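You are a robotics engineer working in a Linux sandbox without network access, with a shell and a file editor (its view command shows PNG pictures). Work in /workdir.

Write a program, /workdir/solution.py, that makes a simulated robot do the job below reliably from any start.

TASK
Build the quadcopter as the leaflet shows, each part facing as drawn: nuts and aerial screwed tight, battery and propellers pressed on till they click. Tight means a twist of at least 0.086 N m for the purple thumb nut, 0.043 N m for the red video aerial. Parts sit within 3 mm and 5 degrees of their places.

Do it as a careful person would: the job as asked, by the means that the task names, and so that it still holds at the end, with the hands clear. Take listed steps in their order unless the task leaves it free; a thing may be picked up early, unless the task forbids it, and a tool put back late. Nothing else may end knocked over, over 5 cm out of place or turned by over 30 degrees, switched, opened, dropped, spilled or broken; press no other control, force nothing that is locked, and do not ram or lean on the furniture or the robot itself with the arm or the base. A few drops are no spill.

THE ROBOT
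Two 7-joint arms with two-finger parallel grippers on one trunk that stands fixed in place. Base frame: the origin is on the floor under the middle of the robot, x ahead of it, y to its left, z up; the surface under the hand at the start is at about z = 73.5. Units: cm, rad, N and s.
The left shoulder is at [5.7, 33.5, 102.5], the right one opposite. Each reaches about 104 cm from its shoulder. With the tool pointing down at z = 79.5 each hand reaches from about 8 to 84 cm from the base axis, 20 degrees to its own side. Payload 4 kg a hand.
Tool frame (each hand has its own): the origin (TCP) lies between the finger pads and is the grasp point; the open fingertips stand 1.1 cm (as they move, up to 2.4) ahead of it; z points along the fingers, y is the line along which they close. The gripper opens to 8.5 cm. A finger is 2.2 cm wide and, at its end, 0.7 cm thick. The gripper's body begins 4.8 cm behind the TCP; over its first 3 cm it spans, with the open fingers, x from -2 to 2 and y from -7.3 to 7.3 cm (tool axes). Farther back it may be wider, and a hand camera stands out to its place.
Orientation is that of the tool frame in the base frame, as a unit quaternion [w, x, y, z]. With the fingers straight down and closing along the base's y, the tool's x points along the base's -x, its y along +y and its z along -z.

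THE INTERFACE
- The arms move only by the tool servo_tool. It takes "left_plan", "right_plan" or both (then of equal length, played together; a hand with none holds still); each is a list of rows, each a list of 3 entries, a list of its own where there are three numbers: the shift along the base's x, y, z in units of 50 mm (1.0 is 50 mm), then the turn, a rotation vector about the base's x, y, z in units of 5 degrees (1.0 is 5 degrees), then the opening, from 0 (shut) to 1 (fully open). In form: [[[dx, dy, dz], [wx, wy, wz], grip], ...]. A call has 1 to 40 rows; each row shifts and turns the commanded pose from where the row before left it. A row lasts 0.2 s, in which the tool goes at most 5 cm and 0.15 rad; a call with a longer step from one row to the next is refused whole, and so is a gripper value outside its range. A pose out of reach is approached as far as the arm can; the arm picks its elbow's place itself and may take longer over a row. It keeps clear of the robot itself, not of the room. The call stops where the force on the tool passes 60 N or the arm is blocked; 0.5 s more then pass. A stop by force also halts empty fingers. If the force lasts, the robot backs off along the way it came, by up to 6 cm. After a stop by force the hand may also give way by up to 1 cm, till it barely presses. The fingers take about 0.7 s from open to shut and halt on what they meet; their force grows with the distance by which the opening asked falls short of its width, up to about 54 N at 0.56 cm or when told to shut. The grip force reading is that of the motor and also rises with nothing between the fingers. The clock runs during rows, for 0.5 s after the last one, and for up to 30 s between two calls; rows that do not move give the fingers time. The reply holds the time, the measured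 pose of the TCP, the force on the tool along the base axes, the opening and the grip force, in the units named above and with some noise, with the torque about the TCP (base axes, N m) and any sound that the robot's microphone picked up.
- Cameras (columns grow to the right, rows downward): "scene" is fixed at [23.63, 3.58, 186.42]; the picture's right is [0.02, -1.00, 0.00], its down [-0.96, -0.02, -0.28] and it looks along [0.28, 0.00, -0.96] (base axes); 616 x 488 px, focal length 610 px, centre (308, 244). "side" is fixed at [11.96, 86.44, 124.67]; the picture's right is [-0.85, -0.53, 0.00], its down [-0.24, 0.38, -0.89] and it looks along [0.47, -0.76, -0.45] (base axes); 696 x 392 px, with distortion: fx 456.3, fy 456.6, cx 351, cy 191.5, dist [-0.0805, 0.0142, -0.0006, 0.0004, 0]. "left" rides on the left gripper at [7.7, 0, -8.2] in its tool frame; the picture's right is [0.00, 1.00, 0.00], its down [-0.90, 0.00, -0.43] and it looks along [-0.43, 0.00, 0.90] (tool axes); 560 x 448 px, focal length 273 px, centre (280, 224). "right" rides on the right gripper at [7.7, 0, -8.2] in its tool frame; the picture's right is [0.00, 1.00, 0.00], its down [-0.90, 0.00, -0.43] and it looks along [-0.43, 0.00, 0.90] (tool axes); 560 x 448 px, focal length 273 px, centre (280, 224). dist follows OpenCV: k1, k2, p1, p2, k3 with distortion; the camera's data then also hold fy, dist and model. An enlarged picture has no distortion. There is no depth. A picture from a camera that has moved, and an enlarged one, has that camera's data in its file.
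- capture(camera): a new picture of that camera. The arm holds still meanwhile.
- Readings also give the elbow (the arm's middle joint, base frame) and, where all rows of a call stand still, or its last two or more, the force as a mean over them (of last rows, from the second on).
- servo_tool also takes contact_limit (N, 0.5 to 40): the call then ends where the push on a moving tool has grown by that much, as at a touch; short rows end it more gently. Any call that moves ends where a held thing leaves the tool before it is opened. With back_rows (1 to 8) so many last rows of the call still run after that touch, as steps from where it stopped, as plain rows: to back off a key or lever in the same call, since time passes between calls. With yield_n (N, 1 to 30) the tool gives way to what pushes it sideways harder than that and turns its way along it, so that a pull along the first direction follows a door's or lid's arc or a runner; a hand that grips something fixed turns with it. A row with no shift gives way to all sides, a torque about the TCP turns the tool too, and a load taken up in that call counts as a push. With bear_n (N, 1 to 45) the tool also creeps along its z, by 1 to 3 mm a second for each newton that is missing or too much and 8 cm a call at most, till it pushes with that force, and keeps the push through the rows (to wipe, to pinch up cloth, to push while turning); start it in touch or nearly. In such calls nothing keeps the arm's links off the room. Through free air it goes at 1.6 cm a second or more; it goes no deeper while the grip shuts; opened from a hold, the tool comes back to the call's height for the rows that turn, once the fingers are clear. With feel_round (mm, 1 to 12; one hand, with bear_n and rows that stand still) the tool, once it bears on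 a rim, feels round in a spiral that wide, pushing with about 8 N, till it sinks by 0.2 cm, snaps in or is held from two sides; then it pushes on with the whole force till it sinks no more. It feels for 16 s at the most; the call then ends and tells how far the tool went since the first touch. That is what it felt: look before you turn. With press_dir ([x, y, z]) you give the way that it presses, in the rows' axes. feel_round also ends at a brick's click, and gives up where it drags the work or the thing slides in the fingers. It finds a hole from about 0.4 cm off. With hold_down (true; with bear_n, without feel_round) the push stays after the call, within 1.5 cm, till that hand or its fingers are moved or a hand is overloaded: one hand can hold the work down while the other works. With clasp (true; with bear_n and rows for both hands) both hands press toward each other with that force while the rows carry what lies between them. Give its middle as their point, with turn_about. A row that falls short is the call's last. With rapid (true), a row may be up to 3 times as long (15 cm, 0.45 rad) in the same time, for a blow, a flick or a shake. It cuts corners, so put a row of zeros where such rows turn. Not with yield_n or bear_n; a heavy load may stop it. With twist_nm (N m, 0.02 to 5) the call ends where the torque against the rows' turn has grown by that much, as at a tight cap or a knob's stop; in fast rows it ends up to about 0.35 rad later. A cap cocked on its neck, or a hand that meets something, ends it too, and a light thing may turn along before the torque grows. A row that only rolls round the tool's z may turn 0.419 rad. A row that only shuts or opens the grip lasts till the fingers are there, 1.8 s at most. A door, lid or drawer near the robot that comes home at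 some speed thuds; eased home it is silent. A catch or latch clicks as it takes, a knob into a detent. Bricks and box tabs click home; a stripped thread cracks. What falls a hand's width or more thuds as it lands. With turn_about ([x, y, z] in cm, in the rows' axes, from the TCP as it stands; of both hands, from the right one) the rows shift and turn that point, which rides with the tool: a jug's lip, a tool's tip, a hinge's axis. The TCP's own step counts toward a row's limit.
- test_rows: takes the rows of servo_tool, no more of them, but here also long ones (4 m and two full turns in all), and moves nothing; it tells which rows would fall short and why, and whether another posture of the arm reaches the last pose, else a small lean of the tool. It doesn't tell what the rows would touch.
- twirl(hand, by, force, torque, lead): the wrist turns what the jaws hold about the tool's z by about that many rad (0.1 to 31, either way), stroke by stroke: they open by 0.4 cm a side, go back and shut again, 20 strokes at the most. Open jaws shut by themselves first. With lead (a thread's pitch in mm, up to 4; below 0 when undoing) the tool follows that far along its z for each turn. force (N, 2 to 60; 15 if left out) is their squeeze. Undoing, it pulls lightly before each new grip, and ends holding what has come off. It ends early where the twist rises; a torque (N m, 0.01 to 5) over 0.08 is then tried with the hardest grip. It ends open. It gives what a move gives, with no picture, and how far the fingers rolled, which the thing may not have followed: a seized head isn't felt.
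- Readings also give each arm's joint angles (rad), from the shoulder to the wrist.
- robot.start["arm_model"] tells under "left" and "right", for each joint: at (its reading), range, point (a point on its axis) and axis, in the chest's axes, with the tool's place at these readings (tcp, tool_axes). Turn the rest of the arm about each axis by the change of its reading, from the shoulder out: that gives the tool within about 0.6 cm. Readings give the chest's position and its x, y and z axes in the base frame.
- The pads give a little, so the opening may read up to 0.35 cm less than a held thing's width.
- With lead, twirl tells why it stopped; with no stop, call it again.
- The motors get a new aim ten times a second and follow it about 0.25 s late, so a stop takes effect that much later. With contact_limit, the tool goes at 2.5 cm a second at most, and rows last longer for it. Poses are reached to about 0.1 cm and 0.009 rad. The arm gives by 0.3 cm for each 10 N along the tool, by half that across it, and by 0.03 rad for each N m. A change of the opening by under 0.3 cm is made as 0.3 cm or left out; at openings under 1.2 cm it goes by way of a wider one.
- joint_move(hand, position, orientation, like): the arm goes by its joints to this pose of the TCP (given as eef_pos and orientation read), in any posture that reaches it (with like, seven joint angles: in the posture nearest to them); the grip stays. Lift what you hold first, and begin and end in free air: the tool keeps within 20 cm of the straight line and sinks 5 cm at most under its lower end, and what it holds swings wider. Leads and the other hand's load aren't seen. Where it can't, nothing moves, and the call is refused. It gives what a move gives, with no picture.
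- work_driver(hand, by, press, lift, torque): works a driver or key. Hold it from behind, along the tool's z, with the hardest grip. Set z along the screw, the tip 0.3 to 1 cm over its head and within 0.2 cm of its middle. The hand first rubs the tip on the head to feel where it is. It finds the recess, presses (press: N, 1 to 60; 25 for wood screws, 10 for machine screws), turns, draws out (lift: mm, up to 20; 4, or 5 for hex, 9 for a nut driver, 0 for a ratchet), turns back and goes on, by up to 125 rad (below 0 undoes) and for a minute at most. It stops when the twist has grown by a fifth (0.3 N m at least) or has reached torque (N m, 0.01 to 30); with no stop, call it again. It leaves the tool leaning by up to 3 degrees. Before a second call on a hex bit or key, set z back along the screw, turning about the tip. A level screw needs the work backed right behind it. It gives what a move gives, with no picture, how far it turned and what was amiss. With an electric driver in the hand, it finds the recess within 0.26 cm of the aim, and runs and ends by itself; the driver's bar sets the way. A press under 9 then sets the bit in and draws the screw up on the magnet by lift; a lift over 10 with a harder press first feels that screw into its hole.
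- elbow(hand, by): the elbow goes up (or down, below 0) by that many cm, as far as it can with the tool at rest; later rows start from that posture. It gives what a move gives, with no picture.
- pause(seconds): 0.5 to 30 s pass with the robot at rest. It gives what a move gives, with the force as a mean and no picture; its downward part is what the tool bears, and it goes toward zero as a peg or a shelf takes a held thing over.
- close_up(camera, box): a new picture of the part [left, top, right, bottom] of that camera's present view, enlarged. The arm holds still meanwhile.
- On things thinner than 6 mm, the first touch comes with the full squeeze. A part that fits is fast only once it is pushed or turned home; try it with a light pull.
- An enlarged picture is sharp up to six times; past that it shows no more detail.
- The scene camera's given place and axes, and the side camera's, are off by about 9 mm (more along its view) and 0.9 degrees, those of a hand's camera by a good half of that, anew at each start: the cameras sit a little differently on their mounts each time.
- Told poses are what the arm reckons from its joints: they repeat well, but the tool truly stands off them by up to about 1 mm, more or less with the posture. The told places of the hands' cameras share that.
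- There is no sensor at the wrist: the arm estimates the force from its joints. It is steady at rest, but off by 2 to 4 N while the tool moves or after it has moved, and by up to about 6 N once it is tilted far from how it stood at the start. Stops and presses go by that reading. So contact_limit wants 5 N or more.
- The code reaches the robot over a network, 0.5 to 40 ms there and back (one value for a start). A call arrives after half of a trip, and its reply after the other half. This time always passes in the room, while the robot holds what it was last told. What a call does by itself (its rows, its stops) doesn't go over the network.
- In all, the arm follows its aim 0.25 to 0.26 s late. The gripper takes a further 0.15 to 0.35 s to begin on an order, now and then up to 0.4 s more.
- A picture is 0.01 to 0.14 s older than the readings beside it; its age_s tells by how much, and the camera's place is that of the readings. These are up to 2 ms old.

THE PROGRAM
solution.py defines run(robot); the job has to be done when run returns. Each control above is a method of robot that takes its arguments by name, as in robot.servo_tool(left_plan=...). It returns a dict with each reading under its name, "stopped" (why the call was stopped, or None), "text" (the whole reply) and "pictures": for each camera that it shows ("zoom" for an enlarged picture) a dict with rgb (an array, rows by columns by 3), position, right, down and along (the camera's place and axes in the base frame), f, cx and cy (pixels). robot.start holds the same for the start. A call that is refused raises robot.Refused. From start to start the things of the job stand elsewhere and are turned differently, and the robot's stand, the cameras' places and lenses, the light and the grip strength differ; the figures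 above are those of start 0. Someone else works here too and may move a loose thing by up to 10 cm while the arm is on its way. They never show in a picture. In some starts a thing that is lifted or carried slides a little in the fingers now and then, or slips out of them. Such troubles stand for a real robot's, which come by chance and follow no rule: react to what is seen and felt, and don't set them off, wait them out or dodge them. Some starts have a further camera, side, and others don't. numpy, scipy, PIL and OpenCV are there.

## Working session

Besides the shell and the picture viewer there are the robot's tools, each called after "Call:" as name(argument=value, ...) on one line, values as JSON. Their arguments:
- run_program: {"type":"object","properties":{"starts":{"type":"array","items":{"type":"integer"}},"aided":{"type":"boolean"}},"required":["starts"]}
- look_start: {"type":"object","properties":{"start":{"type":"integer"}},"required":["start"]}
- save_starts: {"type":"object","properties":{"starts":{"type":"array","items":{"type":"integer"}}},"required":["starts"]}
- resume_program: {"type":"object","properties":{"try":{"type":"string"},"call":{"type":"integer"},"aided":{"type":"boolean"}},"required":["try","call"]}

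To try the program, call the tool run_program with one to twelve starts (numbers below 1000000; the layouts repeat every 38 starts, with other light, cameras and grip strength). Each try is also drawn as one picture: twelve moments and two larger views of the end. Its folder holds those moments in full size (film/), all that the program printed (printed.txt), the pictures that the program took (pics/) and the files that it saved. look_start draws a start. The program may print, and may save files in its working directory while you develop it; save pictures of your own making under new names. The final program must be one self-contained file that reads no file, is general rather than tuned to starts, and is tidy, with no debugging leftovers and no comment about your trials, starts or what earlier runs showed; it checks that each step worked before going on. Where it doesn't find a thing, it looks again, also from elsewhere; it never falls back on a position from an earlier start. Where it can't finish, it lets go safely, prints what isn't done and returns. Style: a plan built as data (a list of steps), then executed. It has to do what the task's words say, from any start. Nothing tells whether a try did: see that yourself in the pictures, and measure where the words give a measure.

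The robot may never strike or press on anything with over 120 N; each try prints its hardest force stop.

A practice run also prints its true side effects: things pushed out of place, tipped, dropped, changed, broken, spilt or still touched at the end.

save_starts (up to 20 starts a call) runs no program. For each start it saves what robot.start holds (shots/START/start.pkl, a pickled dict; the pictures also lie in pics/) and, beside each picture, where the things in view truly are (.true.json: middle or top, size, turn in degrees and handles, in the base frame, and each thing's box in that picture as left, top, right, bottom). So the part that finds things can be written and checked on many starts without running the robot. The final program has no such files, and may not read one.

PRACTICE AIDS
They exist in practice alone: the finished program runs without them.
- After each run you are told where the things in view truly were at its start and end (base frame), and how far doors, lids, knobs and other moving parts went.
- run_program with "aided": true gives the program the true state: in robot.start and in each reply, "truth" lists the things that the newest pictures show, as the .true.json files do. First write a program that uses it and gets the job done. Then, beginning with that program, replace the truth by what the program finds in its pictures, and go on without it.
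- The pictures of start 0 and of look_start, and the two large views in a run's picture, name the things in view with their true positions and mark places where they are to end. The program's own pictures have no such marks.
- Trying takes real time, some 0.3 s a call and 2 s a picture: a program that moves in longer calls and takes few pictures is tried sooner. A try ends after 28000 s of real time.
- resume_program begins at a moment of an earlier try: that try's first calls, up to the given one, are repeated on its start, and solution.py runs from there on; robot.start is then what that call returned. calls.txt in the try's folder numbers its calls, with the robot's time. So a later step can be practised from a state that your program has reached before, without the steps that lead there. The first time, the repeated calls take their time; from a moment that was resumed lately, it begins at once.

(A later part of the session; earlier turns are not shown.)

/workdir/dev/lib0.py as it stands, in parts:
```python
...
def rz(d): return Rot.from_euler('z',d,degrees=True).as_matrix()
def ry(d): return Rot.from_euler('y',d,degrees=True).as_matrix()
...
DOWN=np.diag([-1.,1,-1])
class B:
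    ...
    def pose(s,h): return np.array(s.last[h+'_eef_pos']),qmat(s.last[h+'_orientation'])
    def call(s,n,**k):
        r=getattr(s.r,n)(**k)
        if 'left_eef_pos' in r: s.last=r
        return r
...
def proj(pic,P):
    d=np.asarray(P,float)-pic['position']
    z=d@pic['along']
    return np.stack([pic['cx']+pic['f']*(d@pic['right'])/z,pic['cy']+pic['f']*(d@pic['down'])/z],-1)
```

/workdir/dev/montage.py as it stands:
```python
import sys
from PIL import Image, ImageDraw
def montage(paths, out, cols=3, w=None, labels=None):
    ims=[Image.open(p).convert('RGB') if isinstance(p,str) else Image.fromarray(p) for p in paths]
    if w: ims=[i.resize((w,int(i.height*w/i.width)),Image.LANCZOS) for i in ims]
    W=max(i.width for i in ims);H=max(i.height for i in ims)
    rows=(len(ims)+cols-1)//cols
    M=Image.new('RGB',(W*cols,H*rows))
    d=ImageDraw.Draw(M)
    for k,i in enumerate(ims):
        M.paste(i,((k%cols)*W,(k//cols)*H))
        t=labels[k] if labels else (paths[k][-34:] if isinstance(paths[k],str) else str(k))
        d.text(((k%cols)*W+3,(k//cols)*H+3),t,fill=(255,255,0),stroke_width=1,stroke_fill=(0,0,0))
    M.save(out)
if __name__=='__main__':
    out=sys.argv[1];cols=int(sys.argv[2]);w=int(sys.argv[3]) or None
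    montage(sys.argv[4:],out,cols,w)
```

```bash
cd /workdir; cat > dev/lib1.py <<'E'
CAMP=np.array([7.7,0,-8.2]); CAMA=np.array([-0.4305,0,0.9026])
def go(b,h,p,yaw,tilt=0,grip=None,**k):
    """yaw continuous; tilt about tool y (deg, + looks more level)"""
    p0,_=b.pose(h); y0,t0=b.yaw[h],b.tilt[h]
    if grip is not None: b.grip[h]=grip
    n=max(1,int(np.ceil(max(np.linalg.norm(p-p0)/4,(abs(yaw-y0)+abs(tilt-t0))/7.5))))
    Rp=b.pose(h)[1]; rows=[]
    for i in range(1,n+1):
        R=rz(y0+(yaw-y0)*i/n)@ry(-(t0+(tilt-t0)*i/n))@DOWN
        rows.append([list((p-p0)/n/5),list(np.degrees(Rot.from_matrix(R@Rp.T).as_rotvec())/5),b.grip[h]]); Rp=R
    while rows:
        r=b.call('servo_tool',**{h+'_plan':rows[:40]},**k); rows=rows[40:]
        if r['stopped']: print('stopped',r['stopped'])
    b.yaw[h],b.tilt[h]=yaw,tilt
    e=np.linalg.norm(b.pose(h)[0]-p)
    if e>0.3: print('short',h,e,p,yaw,tilt,b.last[h+'_joint angles'])
    return r
def campic(b,h):
    p,R=b.pose(h)
    return dict(position=p+R@CAMP,right=R[:,1],along=R@CAMA,down=np.cross(R@CAMA,R[:,1]),f=272.6,cx=280,cy=224)
def shoot(b,h,P,rad,tag):
    c=campic(b,h); u=proj(c,P); w=max(37.4,272.6*rad/((np.array(P)-c['position'])@c['along']))
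    r=b.call('close_up',camera=h,box=[u[0]-w*1.25,u[1]-w,u[0]+w*1.25,u[1]+w])
    pic=r['pictures']['zoom']; pic.update(tag=tag,hand=h,tcp=b.pose(h)[0],R=b.pose(h)[1],q=b.last[h+'_joint angles'],P=P)
    b.pics.append(pic)
def view(b,h,P,yaw,off,dist,rad,tag):
    tilt=max(0,off-25.5)
    R=rz(yaw)@ry(-tilt)@DOWN
    d=rz(yaw)@ry(-off)@np.array([0,0,-1.])
    p=np.array(P)-d*dist-R@CAMP
    p0=b.pose(h)[0]
    if np.linalg.norm(p-p0)>6 and min(p[2],p0[2])<86:
        go(b,h,np.array([*p0[:2],max(p0[2],87)]),b.yaw[h],b.tilt[h]); go(b,h,np.array([*p[:2],max(p[2],87)]),yaw,tilt)
    go(b,h,p,yaw,tilt); b.call('pause',seconds=0.5)
    shoot(b,h,P,rad,tag)
E
cat dev/lib0.py dev/lib1.py > solution.py; cat >> solution.py <<'E'
import pickle,os
def run(robot):
    t0=time.time(); print(os.getcwd(), os.cpu_count())
    b=B(robot); b.yaw={'left':0,'right':0}; b.tilt={'left':0,'right':0}; b.pics=[]
    go(b,'right',np.array([40,-45,105.]),0)
    L=[('bottom',[61.5,-3.2,75],9),('esc',[43.8,8.5,74],3.3),('arm',[56.1,9.8,75.5],5.5),('nut',[46.1,20.9,74.4],2),('stand',[69.5,27,74],3.5),('top',[52.3,39.5,74],8.5),('aerial',[48,46.7,74.3],4),('warm',[59,22.4,75.5],5.5)]
    for k,(n,P,rad) in enumerate(L):
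        ys=[0,80,160,250] if k%2==0 else [250,160,80,0]
        for y in ys:
            view(b,'left',P,y,45,24,rad,n)
            if y==0: view(b,'left',P,y,0,20,rad,n)
    go(b,'left',np.array([40,45,105.]),0)
    L=[('bottom',[61.5,-3.2,75],9),('fc',[44.7,-13,74],3),('cam',[43.8,-5,74.8],2.5),('prop',[46.3,-26.8,74.6],6.5),('bat',[77,-5.1,75],4.5)]
    for k,(n,P,rad) in enumerate(L):
        ys=[0,-80,-160,-250] if k%2==0 else [-250,-160,-80,0]
        if n=='bat': ys=[20,-20,-70]
        for y in ys:
            view(b,'right',P,y,45,24,rad,n)
            if y==0 or y==20: view(b,'right',P,y,0,20,rad,n)
    pickle.dump(b.pics,open('views.pkl','wb')); print(time.time()-t0)
E
```

```text
(no output)
```

Call:
run_program(starts=[0])

```text
start 0: the program crashed; ended at 11 s after 7 calls; force stops 0; side effects: none; picture: runs/006_start0/film.png
truly, at the start (base frame, cm): drone bottom plate middle [61.5, -3.2, 76.2], turned -95.0 degrees; blue motor driver board middle [43.8, 8.5, 74.1], turned 43.0 degrees; purple flight controller middle [44.7, -13.0, 74.1], turned 179.0 degrees; small drone camera middle [43.8, -5.0, 74.8], turned -30.0 degrees; drone top plate middle [52.3, 39.5, 74.1], turned -50.0 degrees; red motor arm middle [56.1, 9.8, 76.0], turned -51.0 degrees; red motor arm middle [67.6, 8.4, 76.0], turned -177.0 degrees; white motor arm middle [79.9, 35.4, 76.0], turned 51.0 degrees; white motor arm middle [59.0, 22.4, 76.0], turned -5.0 degrees; purple thumb nut middle [39.8, 34.3, 74.4], turned -135.0 degrees; purple thumb nut middle [49.4, 26.7, 74.4], turned -142.0 degrees; purple thumb nut middle [67.6, 52.0, 74.4], turned -59.0 degrees; purple thumb nut middle [46.1, 20.9, 74.4], turned -92.0 degrees; red video aerial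 middle [48.0, 46.7, 74.3], turned -57.0 degrees; grey flight battery middle [77.0, -5.1, 75.0], turned 29.0 degrees; yellow propeller middle [46.3, -26.8, 74.6], turned 5.0 degrees
truly, at the end (base frame, cm): drone bottom plate middle [61.5, -3.2, 76.2], turned -95.0 degrees; blue motor driver board middle [43.8, 8.5, 74.1], turned 43.0 degrees; purple flight controller middle [44.7, -13.0, 74.1], turned 179.0 degrees; small drone camera middle [43.8, -5.0, 74.8], turned -30.0 degrees; drone top plate middle [52.3, 39.5, 74.1], turned -50.0 degrees; red motor arm middle [56.1, 9.8, 76.0], turned -51.0 degrees; red motor arm middle [67.6, 8.4, 76.0], turned -177.0 degrees; white motor arm middle [79.9, 35.4, 76.0], turned 51.0 degrees; white motor arm middle [59.0, 22.4, 76.0], turned -5.0 degrees; purple thumb nut middle [39.8, 34.3, 74.4], turned -135.0 degrees; purple thumb nut middle [49.4, 26.7, 74.4], turned -142.0 degrees; purple thumb nut middle [67.6, 52.0, 74.4], turned -59.0 degrees; purple thumb nut middle [46.1, 20.9, 74.4], turned -92.0 degrees; red video aerial middle [48.0, 46.7, 74.3], turned -57.0 degrees; grey flight battery middle [77.0, -5.1, 75.0], turned 29.0 degrees; yellow propeller middle [46.3, -26.8, 74.6], turned 5.0 degrees
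/workdir/runs/006_start0 2
short left 0.7469270379361057 [69.2 -3.2 86.8] 0 0 [0.517, 1.358, -0.768, 0.056, 0.77, 1.733, 2.587]
Traceback (most recent call last):
  File "solution.py", line 78, in run
    if y==0: view(b,'left',P,y,0,20,rad,n)
             ~~~~^^^^^^^^^^^^^^^^^^^^^^^^^
  File "solution.py", line 67, in view
    shoot(b,h,P,rad,tag)
    ~~~~~^^^^^^^^^^^^^^^
  File "solution.py", line 55, in shoot
    r=b.call('close_up',camera=h,box=[u[0]-w*1.25,u[1]-w,u[0]+w*1.25,u[1]+w])
  File "solution.py", line 15, in call
    r=getattr(s.r,n)(**k)
Refused: -31.961328901686457 is not a number from 0 to 448
```

```bash
cd /workdir; ls runs/006*; python3 dev/montage.py dev/m.png 7 280 shots/{0,1,2,3,4,5,6,7,8,9,10,11,12,13,14,15,16,17,18,19,20,21,22,23,24,25,26,27}/pics/000_left.png
```

```text
calls.txt
film
film.png
pics
printed.txt
solution.py
```

```bash
cd /workdir; python3 - <<'E'
s=open('dev/lib1.py').read()
s=s.replace("    r=b.call('close_up'","    w=min(w,223); u=np.clip(u,[w*1.25,w],[560-w*1.25,448-w])\n    r=b.call('close_up'")
open('dev/lib1.py','w').write(s)
t=open('solution.py').read()
t=t[t.index('import pickle,os'):]
t=t.replace("if y==0: view(b,'left',P,y,0,20,rad,n)","if y==160: view(b,'left',P,y,0,20+rad,rad,n)").replace("if y==0 or y==20: view(b,'right',P,y,0,20,rad,n)","if y==-160 or y==-70: view(b,'right',P,y,0,20+rad,rad,n)")
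open('solution.py','w').write(open('dev/lib0.py').read()+s+t)
E
```

```text
(no output)
```

Call:
run_program(starts=[0])

```text
start 0: the program crashed; ended at 10 s after 8 calls; force stops 0; side effects: none; picture: runs/007_start0/film.png
truly, at the start (base frame, cm): drone bottom plate middle [61.5, -3.2, 76.2], turned -95.0 degrees; blue motor driver board middle [43.8, 8.5, 74.1], turned 43.0 degrees; purple flight controller middle [44.7, -13.0, 74.1], turned 179.0 degrees; small drone camera middle [43.8, -5.0, 74.8], turned -30.0 degrees; drone top plate middle [52.3, 39.5, 74.1], turned -50.0 degrees; red motor arm middle [56.1, 9.8, 76.0], turned -51.0 degrees; red motor arm middle [67.6, 8.4, 76.0], turned -177.0 degrees; white motor arm middle [79.9, 35.4, 76.0], turned 51.0 degrees; white motor arm middle [59.0, 22.4, 76.0], turned -5.0 degrees; purple thumb nut middle [39.8, 34.3, 74.4], turned -135.0 degrees; purple thumb nut middle [49.4, 26.7, 74.4], turned -142.0 degrees; purple thumb nut middle [67.6, 52.0, 74.4], turned -59.0 degrees; purple thumb nut middle [46.1, 20.9, 74.4], turned -92.0 degrees; red video aerial middle [48.0, 46.7, 74.3], turned -57.0 degrees; grey flight battery middle [77.0, -5.1, 75.0], turned 29.0 degrees; yellow propeller middle [46.3, -26.8, 74.6], turned 5.0 degrees
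truly, at the end (base frame, cm): drone bottom plate middle [61.5, -3.2, 76.2], turned -95.0 degrees; blue motor driver board middle [43.8, 8.5, 74.1], turned 43.0 degrees; purple flight controller middle [44.7, -13.0, 74.1], turned 179.0 degrees; small drone camera middle [43.8, -5.0, 74.8], turned -30.0 degrees; drone top plate middle [52.3, 39.5, 74.1], turned -50.0 degrees; red motor arm middle [56.1, 9.8, 76.0], turned -51.0 degrees; red motor arm middle [67.6, 8.4, 76.0], turned -177.0 degrees; white motor arm middle [79.9, 35.4, 76.0], turned 51.0 degrees; white motor arm middle [59.0, 22.4, 76.0], turned -5.0 degrees; purple thumb nut middle [39.8, 34.3, 74.4], turned -135.0 degrees; purple thumb nut middle [49.4, 26.7, 74.4], turned -142.0 degrees; purple thumb nut middle [67.6, 52.0, 74.4], turned -59.0 degrees; purple thumb nut middle [46.1, 20.9, 74.4], turned -92.0 degrees; red video aerial middle [48.0, 46.7, 74.3], turned -57.0 degrees; grey flight battery middle [77.0, -5.1, 75.0], turned 29.0 degrees; yellow propeller middle [46.3, -26.8, 74.6], turned 5.0 degrees
/workdir/runs/007_start0 2
short left 1.053115378662401 [ 60.28880274 -10.06904099  86.81121534] 80 19.5 [0.798, 1.377, -0.363, 0.037, 0.675, 1.874, 1.169]
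Traceback (most recent call last):
  File "solution.py", line 78, in run
    view(b,'left',P,y,45,24,rad,n)
    ~~~~^^^^^^^^^^^^^^^^^^^^^^^^^^
  File "solution.py", line 67, in view
    go(b,h,p,yaw,tilt); b.call('pause',seconds=0.5)
    ~~^^^^^^^^^^^^^^^^
  File "solution.py", line 44, in go
    r=b.call('servo_tool',**{h+'_plan':rows[:40]},**k); rows=rows[40:]
  File "solution.py", line 15, in call
    r=getattr(s.r,n)(**k)
Refused: row 1 steps farther than a row can; nothing moved
```

View /workdir/dev/m.png

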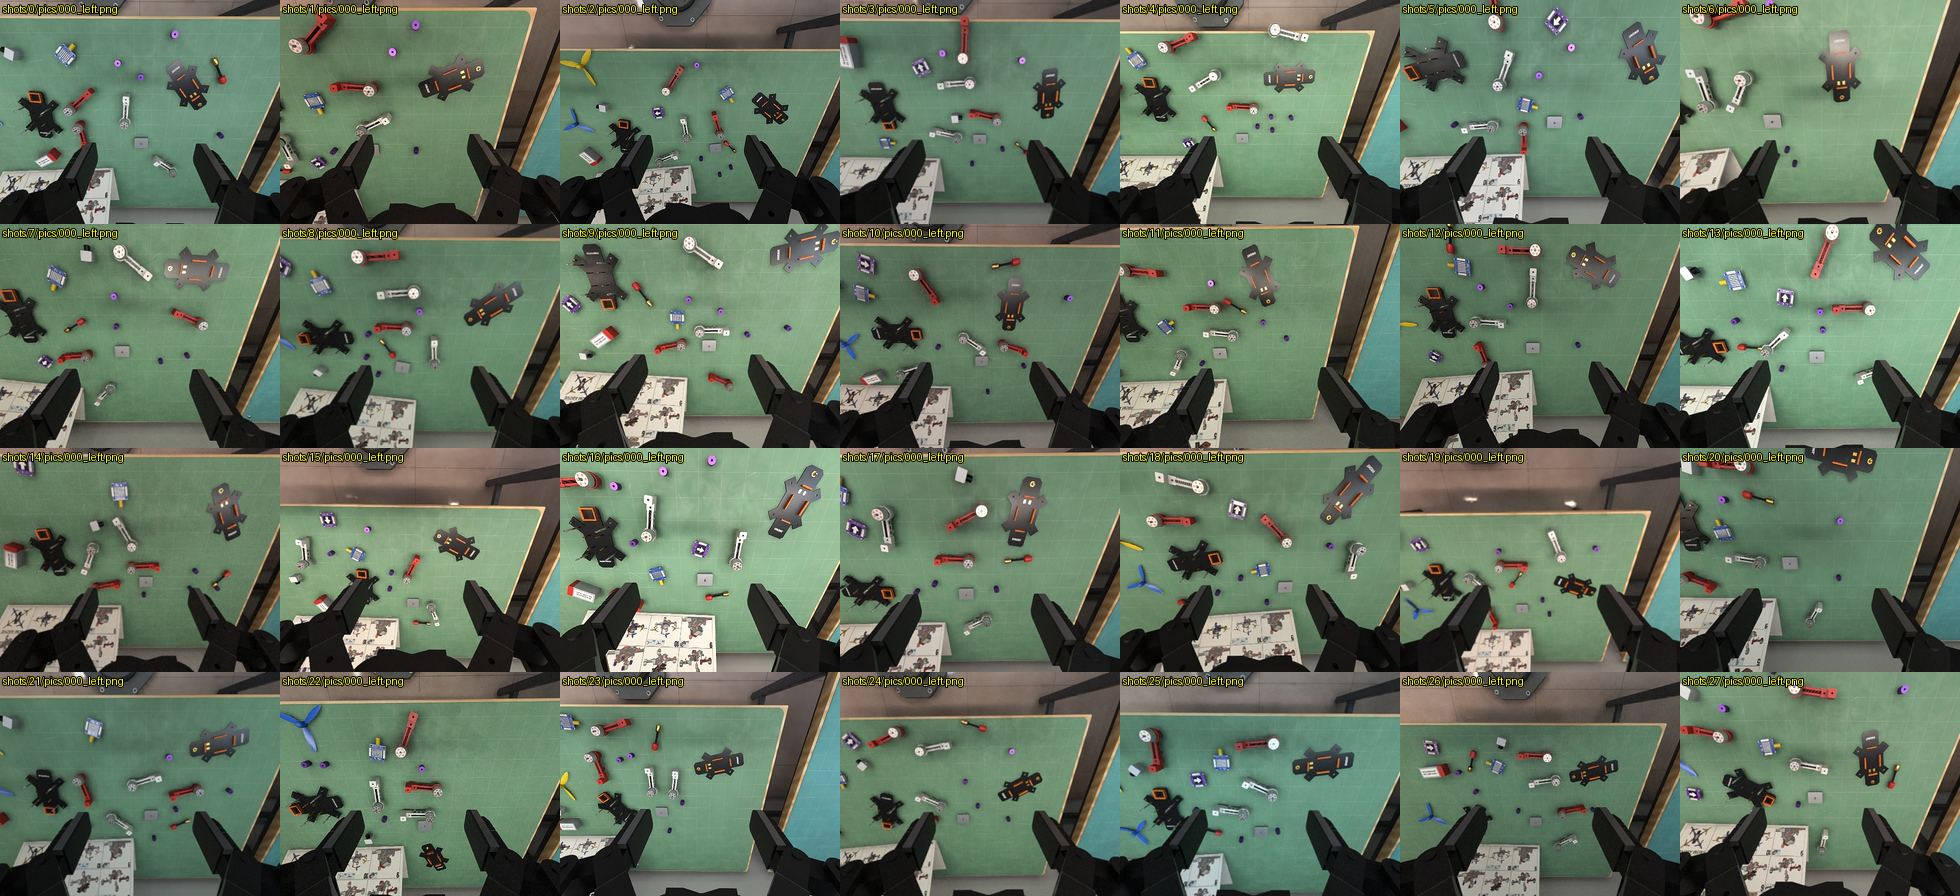

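```bash
cd /workdir; python3 - <<'E'
s=open('dev/lib1.py').read()
s=s.replace("""    n=max(1,int(np.ceil(max(np.linalg.norm(p-p0)/4,(abs(yaw-y0)+abs(tilt-t0))/7.5))))
""","""    res=Rot.from_matrix(b.pose(h)[1]@(rz(y0)@ry(-t0)@DOWN).T).as_rotvec()
    n=max(1,int(np.ceil(max(np.linalg.norm(p-p0)/4,(abs(yaw-y0)+abs(tilt-t0)+np.degrees(np.linalg.norm(res)))/7.5))))
""").replace("R=rz(y0+(yaw-y0)*i/n)@","R=Rot.from_rotvec(res*(1-i/n)).as_matrix()@rz(y0+(yaw-y0)*i/n)@")
open('dev/lib1.py','w').write(s)
t=open('solution.py').read()
t=t[t.index('import pickle,os'):]
t=t.replace("('bottom',[61.5,-3.2,75],9),('esc'","('esc'").replace("ys=[0,80,160,250] if k%2==0 else [250,160,80,0]","ys=[0,80,160,270] if k%2==0 else [270,160,80,0]")
open('solution.py','w').write(open('dev/lib0.py').read()+s+t)
E
```

```text
(no output)
```

Call:
run_program(starts=[0])

```text
start 0: the program ran to its end; ended at 263 s after 223 calls; force stops 0; side effects: none; picture: runs/008_start0/film.png
truly, at the start (base frame, cm): drone bottom plate middle [61.5, -3.2, 76.2], turned -95.0 degrees; blue motor driver board middle [43.8, 8.5, 74.1], turned 43.0 degrees; purple flight controller middle [44.7, -13.0, 74.1], turned 179.0 degrees; small drone camera middle [43.8, -5.0, 74.8], turned -30.0 degrees; drone top plate middle [52.3, 39.5, 74.1], turned -50.0 degrees; red motor arm middle [56.1, 9.8, 76.0], turned -51.0 degrees; red motor arm middle [67.6, 8.4, 76.0], turned -177.0 degrees; white motor arm middle [79.9, 35.4, 76.0], turned 51.0 degrees; white motor arm middle [59.0, 22.4, 76.0], turned -5.0 degrees; purple thumb nut middle [39.8, 34.3, 74.4], turned -135.0 degrees; purple thumb nut middle [49.4, 26.7, 74.4], turned -142.0 degrees; purple thumb nut middle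 [67.6, 52.0, 74.4], turned -59.0 degrees; purple thumb nut middle [46.1, 20.9, 74.4], turned -92.0 degrees; red video aerial middle [48.0, 46.7, 74.3], turned -57.0 degrees; grey flight battery middle [77.0, -5.1, 75.0], turned 29.0 degrees; yellow propeller middle [46.3, -26.8, 74.6], turned 5.0 degrees
truly, at the end (base frame, cm): drone bottom plate middle [61.5, -3.2, 76.2], turned -95.0 degrees; blue motor driver board middle [43.8, 8.5, 74.1], turned 43.0 degrees; purple flight controller middle [44.7, -13.0, 74.1], turned 179.0 degrees; small drone camera middle [43.8, -5.0, 74.8], turned -30.0 degrees; drone top plate middle [52.3, 39.5, 74.1], turned -50.0 degrees; red motor arm middle [56.1, 9.8, 76.0], turned -51.0 degrees; red motor arm middle [67.6, 8.4, 76.0], turned -177.0 degrees; white motor arm middle [79.9, 35.4, 76.0], turned 51.0 degrees; white motor arm middle [59.0, 22.4, 76.0], turned -5.0 degrees; purple thumb nut middle [39.8, 34.3, 74.4], turned -135.0 degrees; purple thumb nut middle [49.4, 26.7, 74.4], turned -142.0 degrees; purple thumb nut middle [67.6, 52.0, 74.4], turned -59.0 degrees; purple thumb nut middle [46.1, 20.9, 74.4], turned -92.0 degrees; red video aerial middle [48.0, 46.7, 74.3], turned -57.0 degrees; grey flight battery middle [77.0, -5.1, 75.0], turned 29.0 degrees; yellow propeller middle [46.3, -26.8, 74.6], turned 5.0 degrees
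/workdir/runs/008_start0 2
short left 7.593653251012397 [76.05436263 24.6144071  87.        ] 160 19.5 [-0.077, 1.361, 0.337, 0.037, -0.599, 1.967, -0.888]
short left 7.5652342831475625 [76.05436263 24.6144071  85.81121534] 160 19.5 [-0.075, 1.37, 0.337, 0.021, -0.599, 1.974, -0.88]
short left 0.3038091506192603 [ 40.  45. 105.] 0 0 [-1.306, 0.382, -1.332, 1.676, 0.382, 1.381, 3.058]
short right 7.634480358062131 [68.05436263 -0.8144071  86.81121534] -160 19.5 [0.684, 1.377, -0.419, 0.038, 0.686, 1.943, 0.916]
short right 2.6041923593371425 [74.6144071   1.45436263 86.81121534] -70 19.5 [0.578, 1.379, -0.675, 0.059, 1.007, 1.672, 1.717]
short right 13.314284003330846 [ 79.6335551  -12.33563318  91.3       ] -70 0 [0.553, 1.37, -0.686, 0.058, 0.991, 1.679, 1.71]
143.72773623466492
```

```bash
cd /workdir; python3 - <<'E'
import pickle,sys; sys.path.insert(0,'dev')
from montage import *
P=pickle.load(open('runs/008_start0/views.pkl','rb'))
for i,p in enumerate(P):
    if i%5==0 or i<10: print(i,p['tag'],p['tcp'],p['q'],p['f'])
def m(tags,out):
    ps=[(i,p) for i,p in enumerate(P) if p['tag'] in tags]
    montage([p['rgb'][::-1,::-1].copy() for i,p in ps],out,5,400,[f"{i} {p['tag']}" for i,p in ps])
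m(['esc','arm','nut','stand','aerial','fc'],'dev/m.png'); m(['top','warm','bottom','cam','prop','bat'],'dev/m2.png')
E
```

```text
0 esc [36.87  8.49 85.81] [0.48, 0.428, -0.501, 2.199, 0.99, 0.569, 1.372] 1625.8
1 esc [42.61  1.68 85.78] [0.716, 0.77, -0.272, 1.44, 0.463, 1.234, 0.593] 1624.1
2 esc [50.33  6.14 85.83] [0.489, 0.92, -0.045, 1.08, -0.024, 1.478, -0.173] 1627.5
3 esc [36.62 11.1  89.02] [0.572, 0.37, -0.059, 1.967, 0.028, 0.812, -0.297] 1418.5
4 esc [43.76 15.44 85.79] [0.347, 0.478, 0.218, 2.016, -0.688, 0.726, -1.182] 1625.8
5 arm [56.06 16.79 87.29] [0.281, 0.658, 0.267, 1.592, -0.618, 0.976, -1.269] 977.0
6 arm [62.47  7.56 87.28] [0.405, 1.326, 0.054, 0.119, -0.094, 2.03, -0.112] 970.5
7 arm [48.83 12.47 92.74] [0.496, 0.503, 0.072, 1.59, -0.031, 1.054, -0.066] 933.7
8 arm [54.92  2.9  87.35] [0.644, 0.913, -0.138, 1.052, 0.401, 1.395, 0.887] 978.6
9 arm [49.05  9.9  87.38] [0.288, 0.52, -0.452, 1.929, 0.805, 0.607, 1.845] 981.7
10 nut [39.15 20.81 86.18] [0.188, 0.291, -0.358, 2.375, 0.965, 0.326, 1.73] 1632.7
15 stand [69.47 34.   85.71] [-0.014, 0.998, 0.417, 0.958, -0.689, 1.384, -1.117] 1532.4
20 top [45.36 39.55 85.85] [-0.644, 0.394, -0.532, 2.264, 0.625, 0.237, 2.733] 632.5
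25 aerial [48.02 53.66 86.09] [-0.284, 0.763, 0.606, 1.539, -0.668, 1.293, -0.466] 1342.7
30 warm [51.99 22.36 87.31] [-0.157, 0.506, -0.607, 2.016, 0.869, 0.522, 2.07] 978.0
35 bottom [54.56 -3.19 86.72] [0.194, 0.782, -0.784, 1.634, 1.031, 0.909, 1.721] 595.4
40 fc [ 47.1  -19.47  85.73] [-0.061, 0.597, -0.216, 1.789, -0.271, 0.866, -1.159] 1632.7
45 cam [36.88 -5.12 86.66] [0.234, 0.618, -0.99, 2.098, 1.164, 0.897, 1.182] 1632.7
50 prop [ 48.66 -33.37  86.45] [-0.358, 0.625, -0.211, 1.7, -0.206, 1.007, -0.916] 827.9
55 bat [70.41 -7.5  86.75] [-0.051, 1.066, -1.026, 1.204, 1.093, 1.035, 2.491] 1193.6
```

View /workdir/dev/m.png

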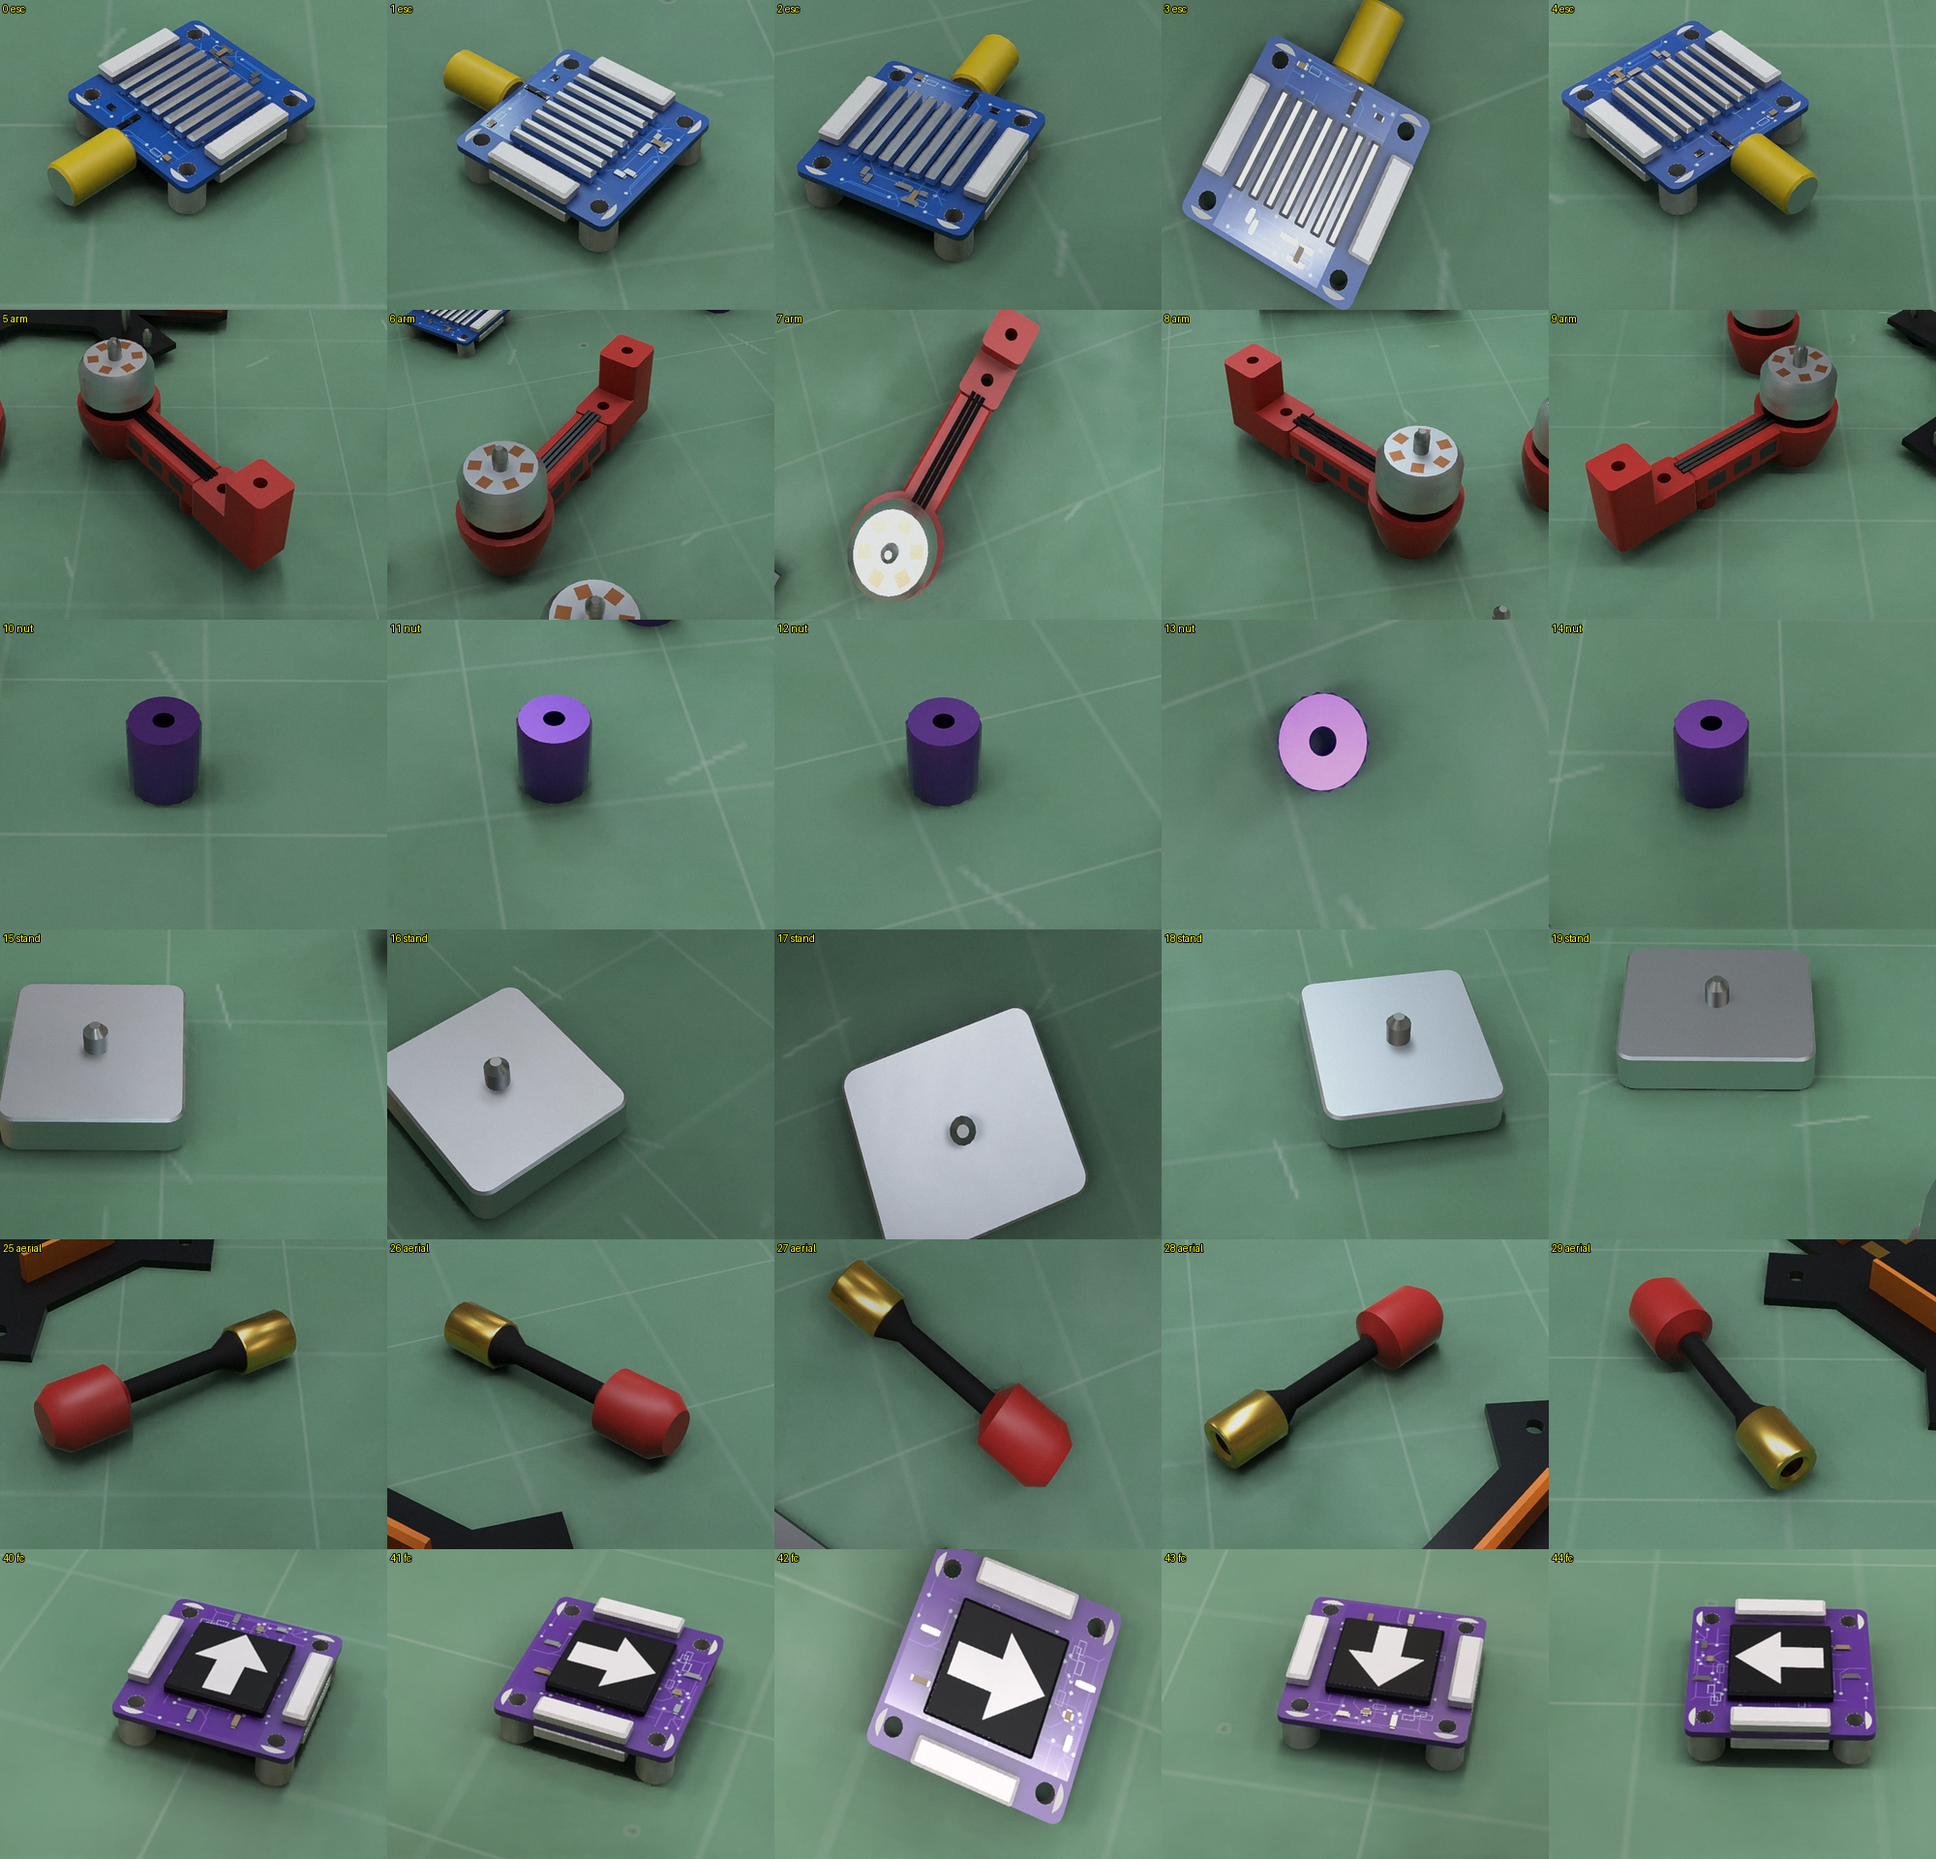

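View /workdir/dev/m2.png

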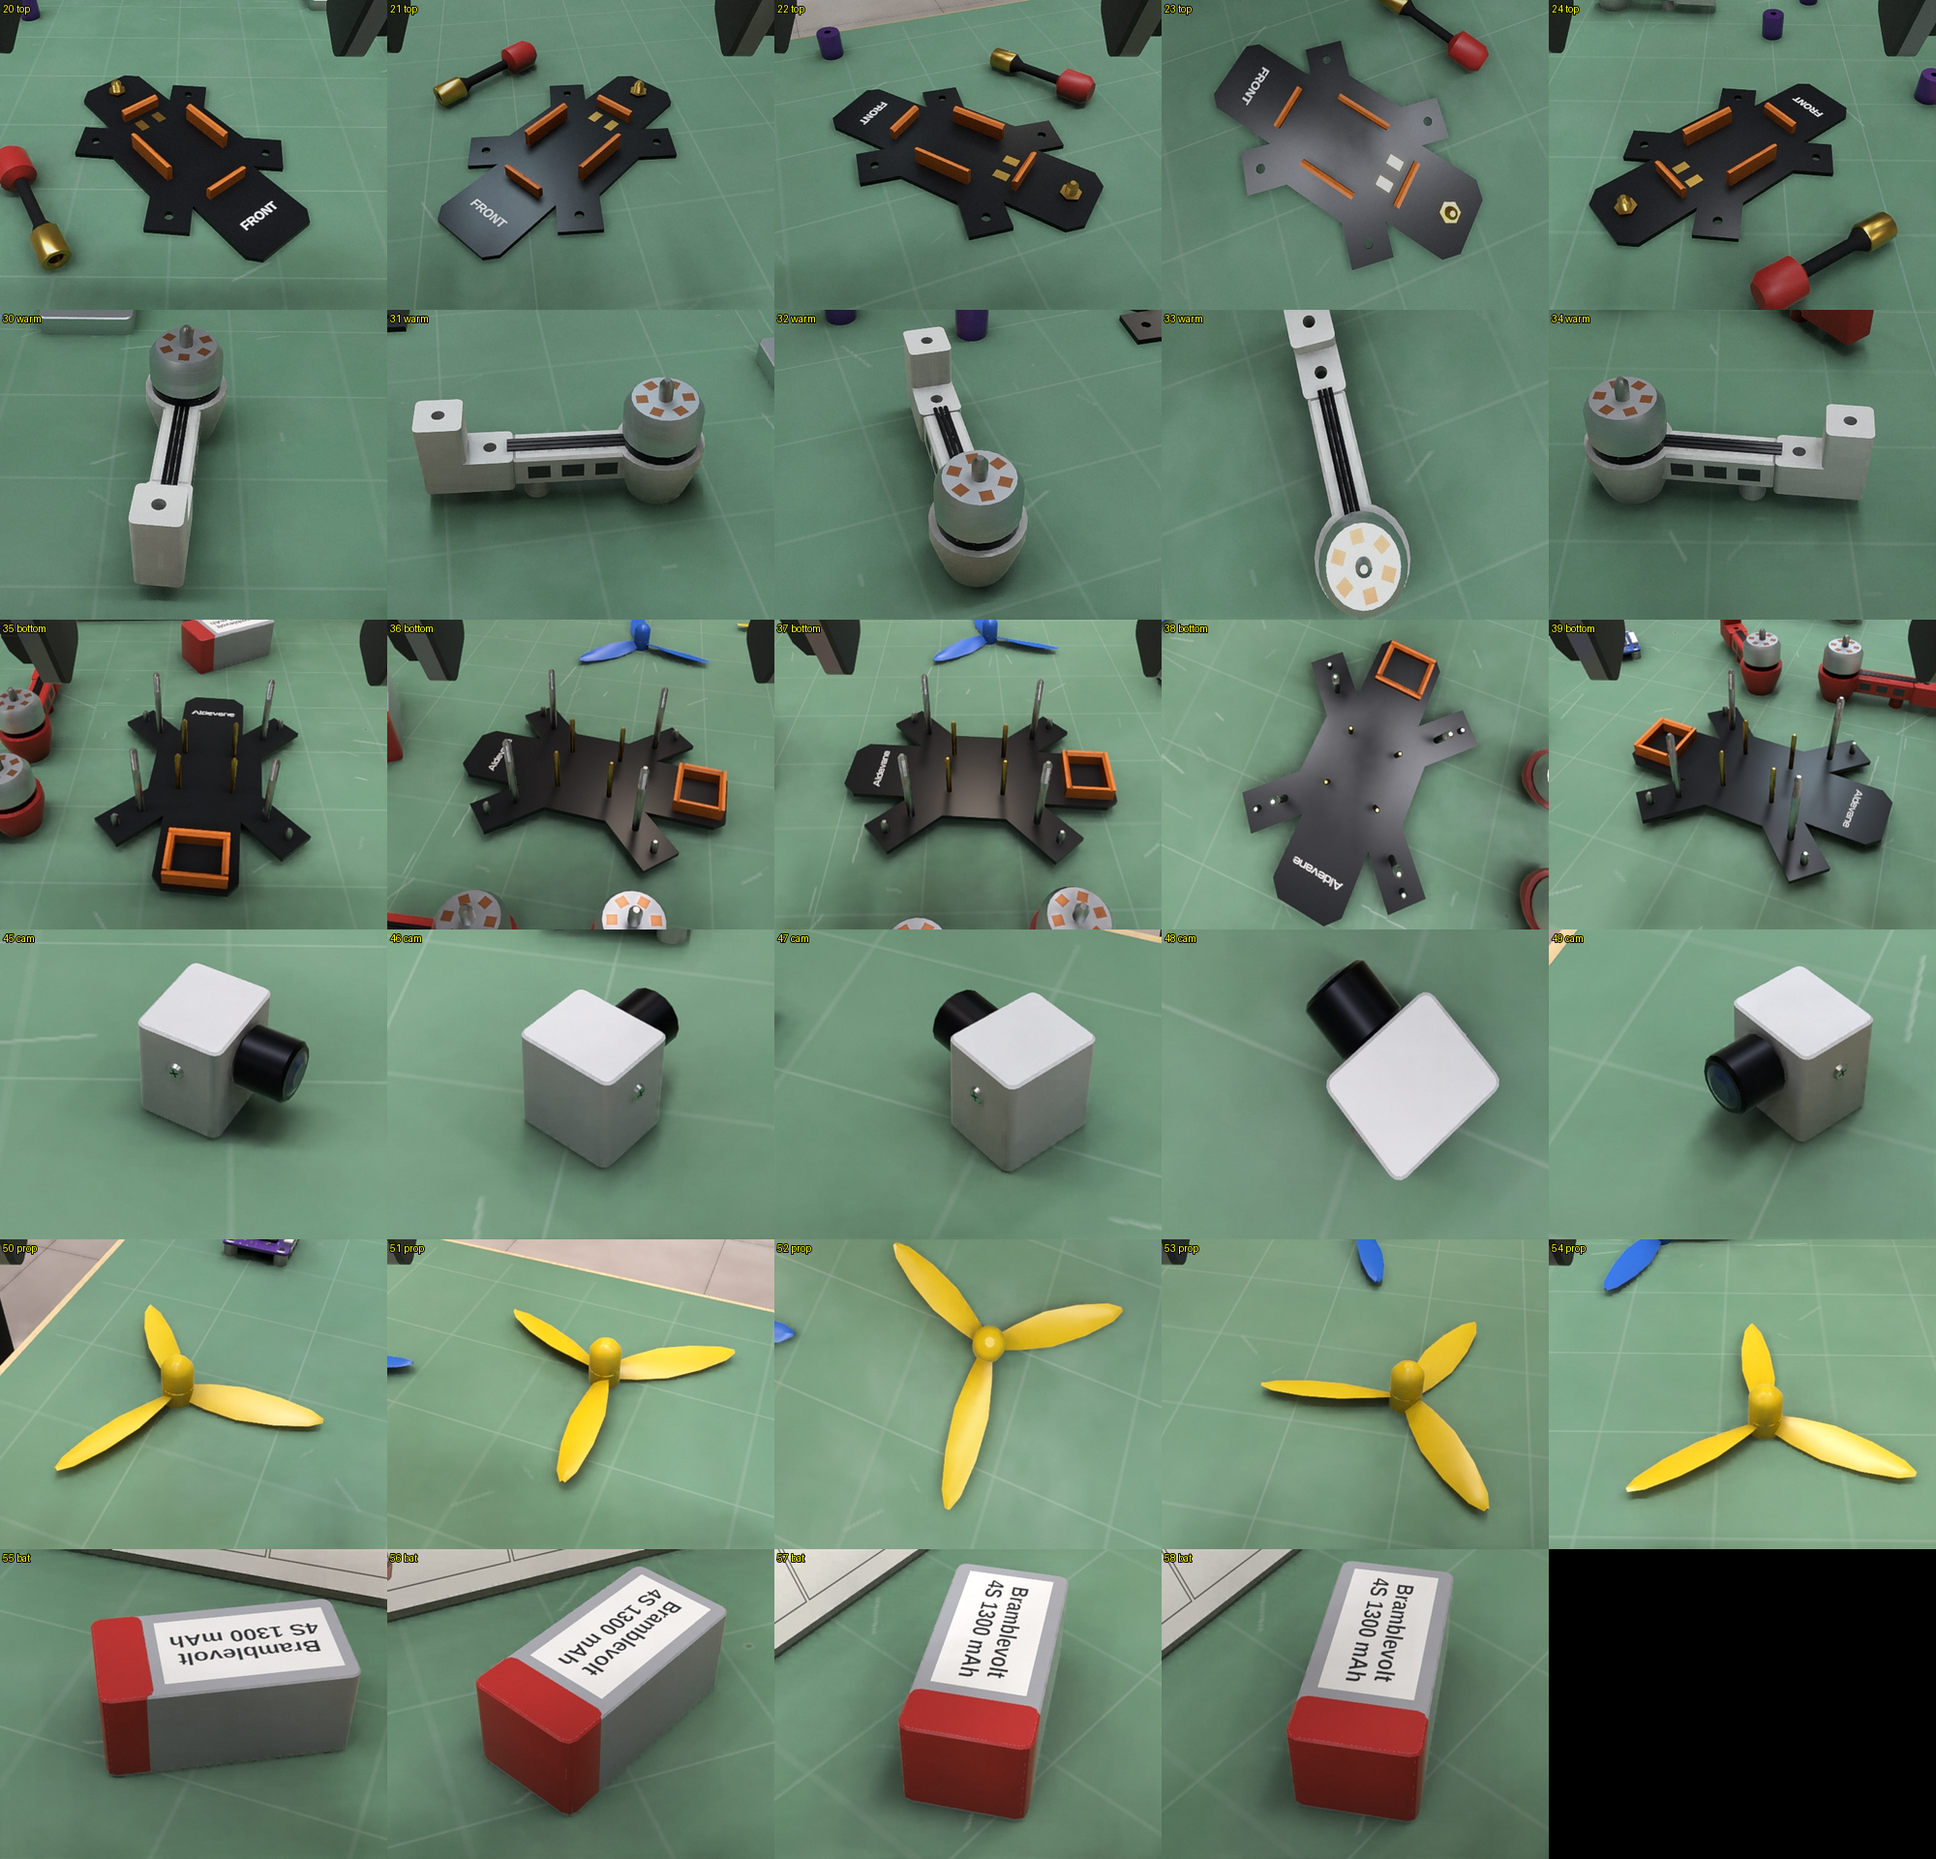

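```bash
cd /workdir; cp runs/008_start0/views.pkl dev/views0.pkl; cat > dev/ortho.py <<'E'
import pickle,sys,cv2,numpy as np
sys.path.insert(0,'dev')
from lib0 import *
from montage import montage
def ortho(p,O,ex,ey,xr,yr,s):
    xs=np.arange(xr[0],xr[1],1/s); ys=np.arange(yr[1],yr[0],-1/s)
    G=np.array(O)+xs[None,:,None]*np.array(ex)+ys[:,None,None]*np.array(ey)
    u=proj(p,G).astype(np.float32)-0.5
    im=cv2.remap(p['rgb'],u[...,0],u[...,1],cv2.INTER_CUBIC)
    im=(255*(im/255.)**0.7).astype(np.uint8); o=im.copy()
    for x in range(int(np.ceil(xr[0])),int(xr[1])+1):
        c=int(round((x-xr[0])*s)); cv2.line(o,(c,0),(c,im.shape[0]),(0,255,255),1); cv2.putText(im,str(x),(c+2,im.shape[0]-4),0,0.4,(255,255,0),1)
    for y in range(int(np.ceil(yr[0])),int(yr[1])+1):
        c=int(round((yr[1]-y)*s)); cv2.line(o,(0,c),(im.shape[1],c),(0,255,255),1); cv2.putText(im,str(y),(2,c-2),0,0.4,(255,255,0),1)
    return cv2.addWeighted(im,0.7,o,0.3,0)
if __name__=='__main__':
    P=pickle.load(open('dev/views0.pkl','rb'))
    def top(i,c,yaw,z,xr,yr,s): R=rz(yaw); return ortho(P[i],[c[0],c[1],73.5+z],R[:,0],R[:,1],xr,yr,s)
    ims=[top(38,[61.5,-3.2],175,0.7,(-9,9),(-6.6,6.6),50),top(23,[52.3,39.5],-140,0.3,(-9,9),(-6.6,6.6),50),
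         top(7,[56.1,9.8],-51,1.5,(-6,6),(-3,3),75),top(52,[46.3,-26.8],5,0.5,(-7,7),(-7,7),47)]
    montage(ims,'dev/m.png',2)
E
python3 dev/ortho.py
```

```text
(no output)
```

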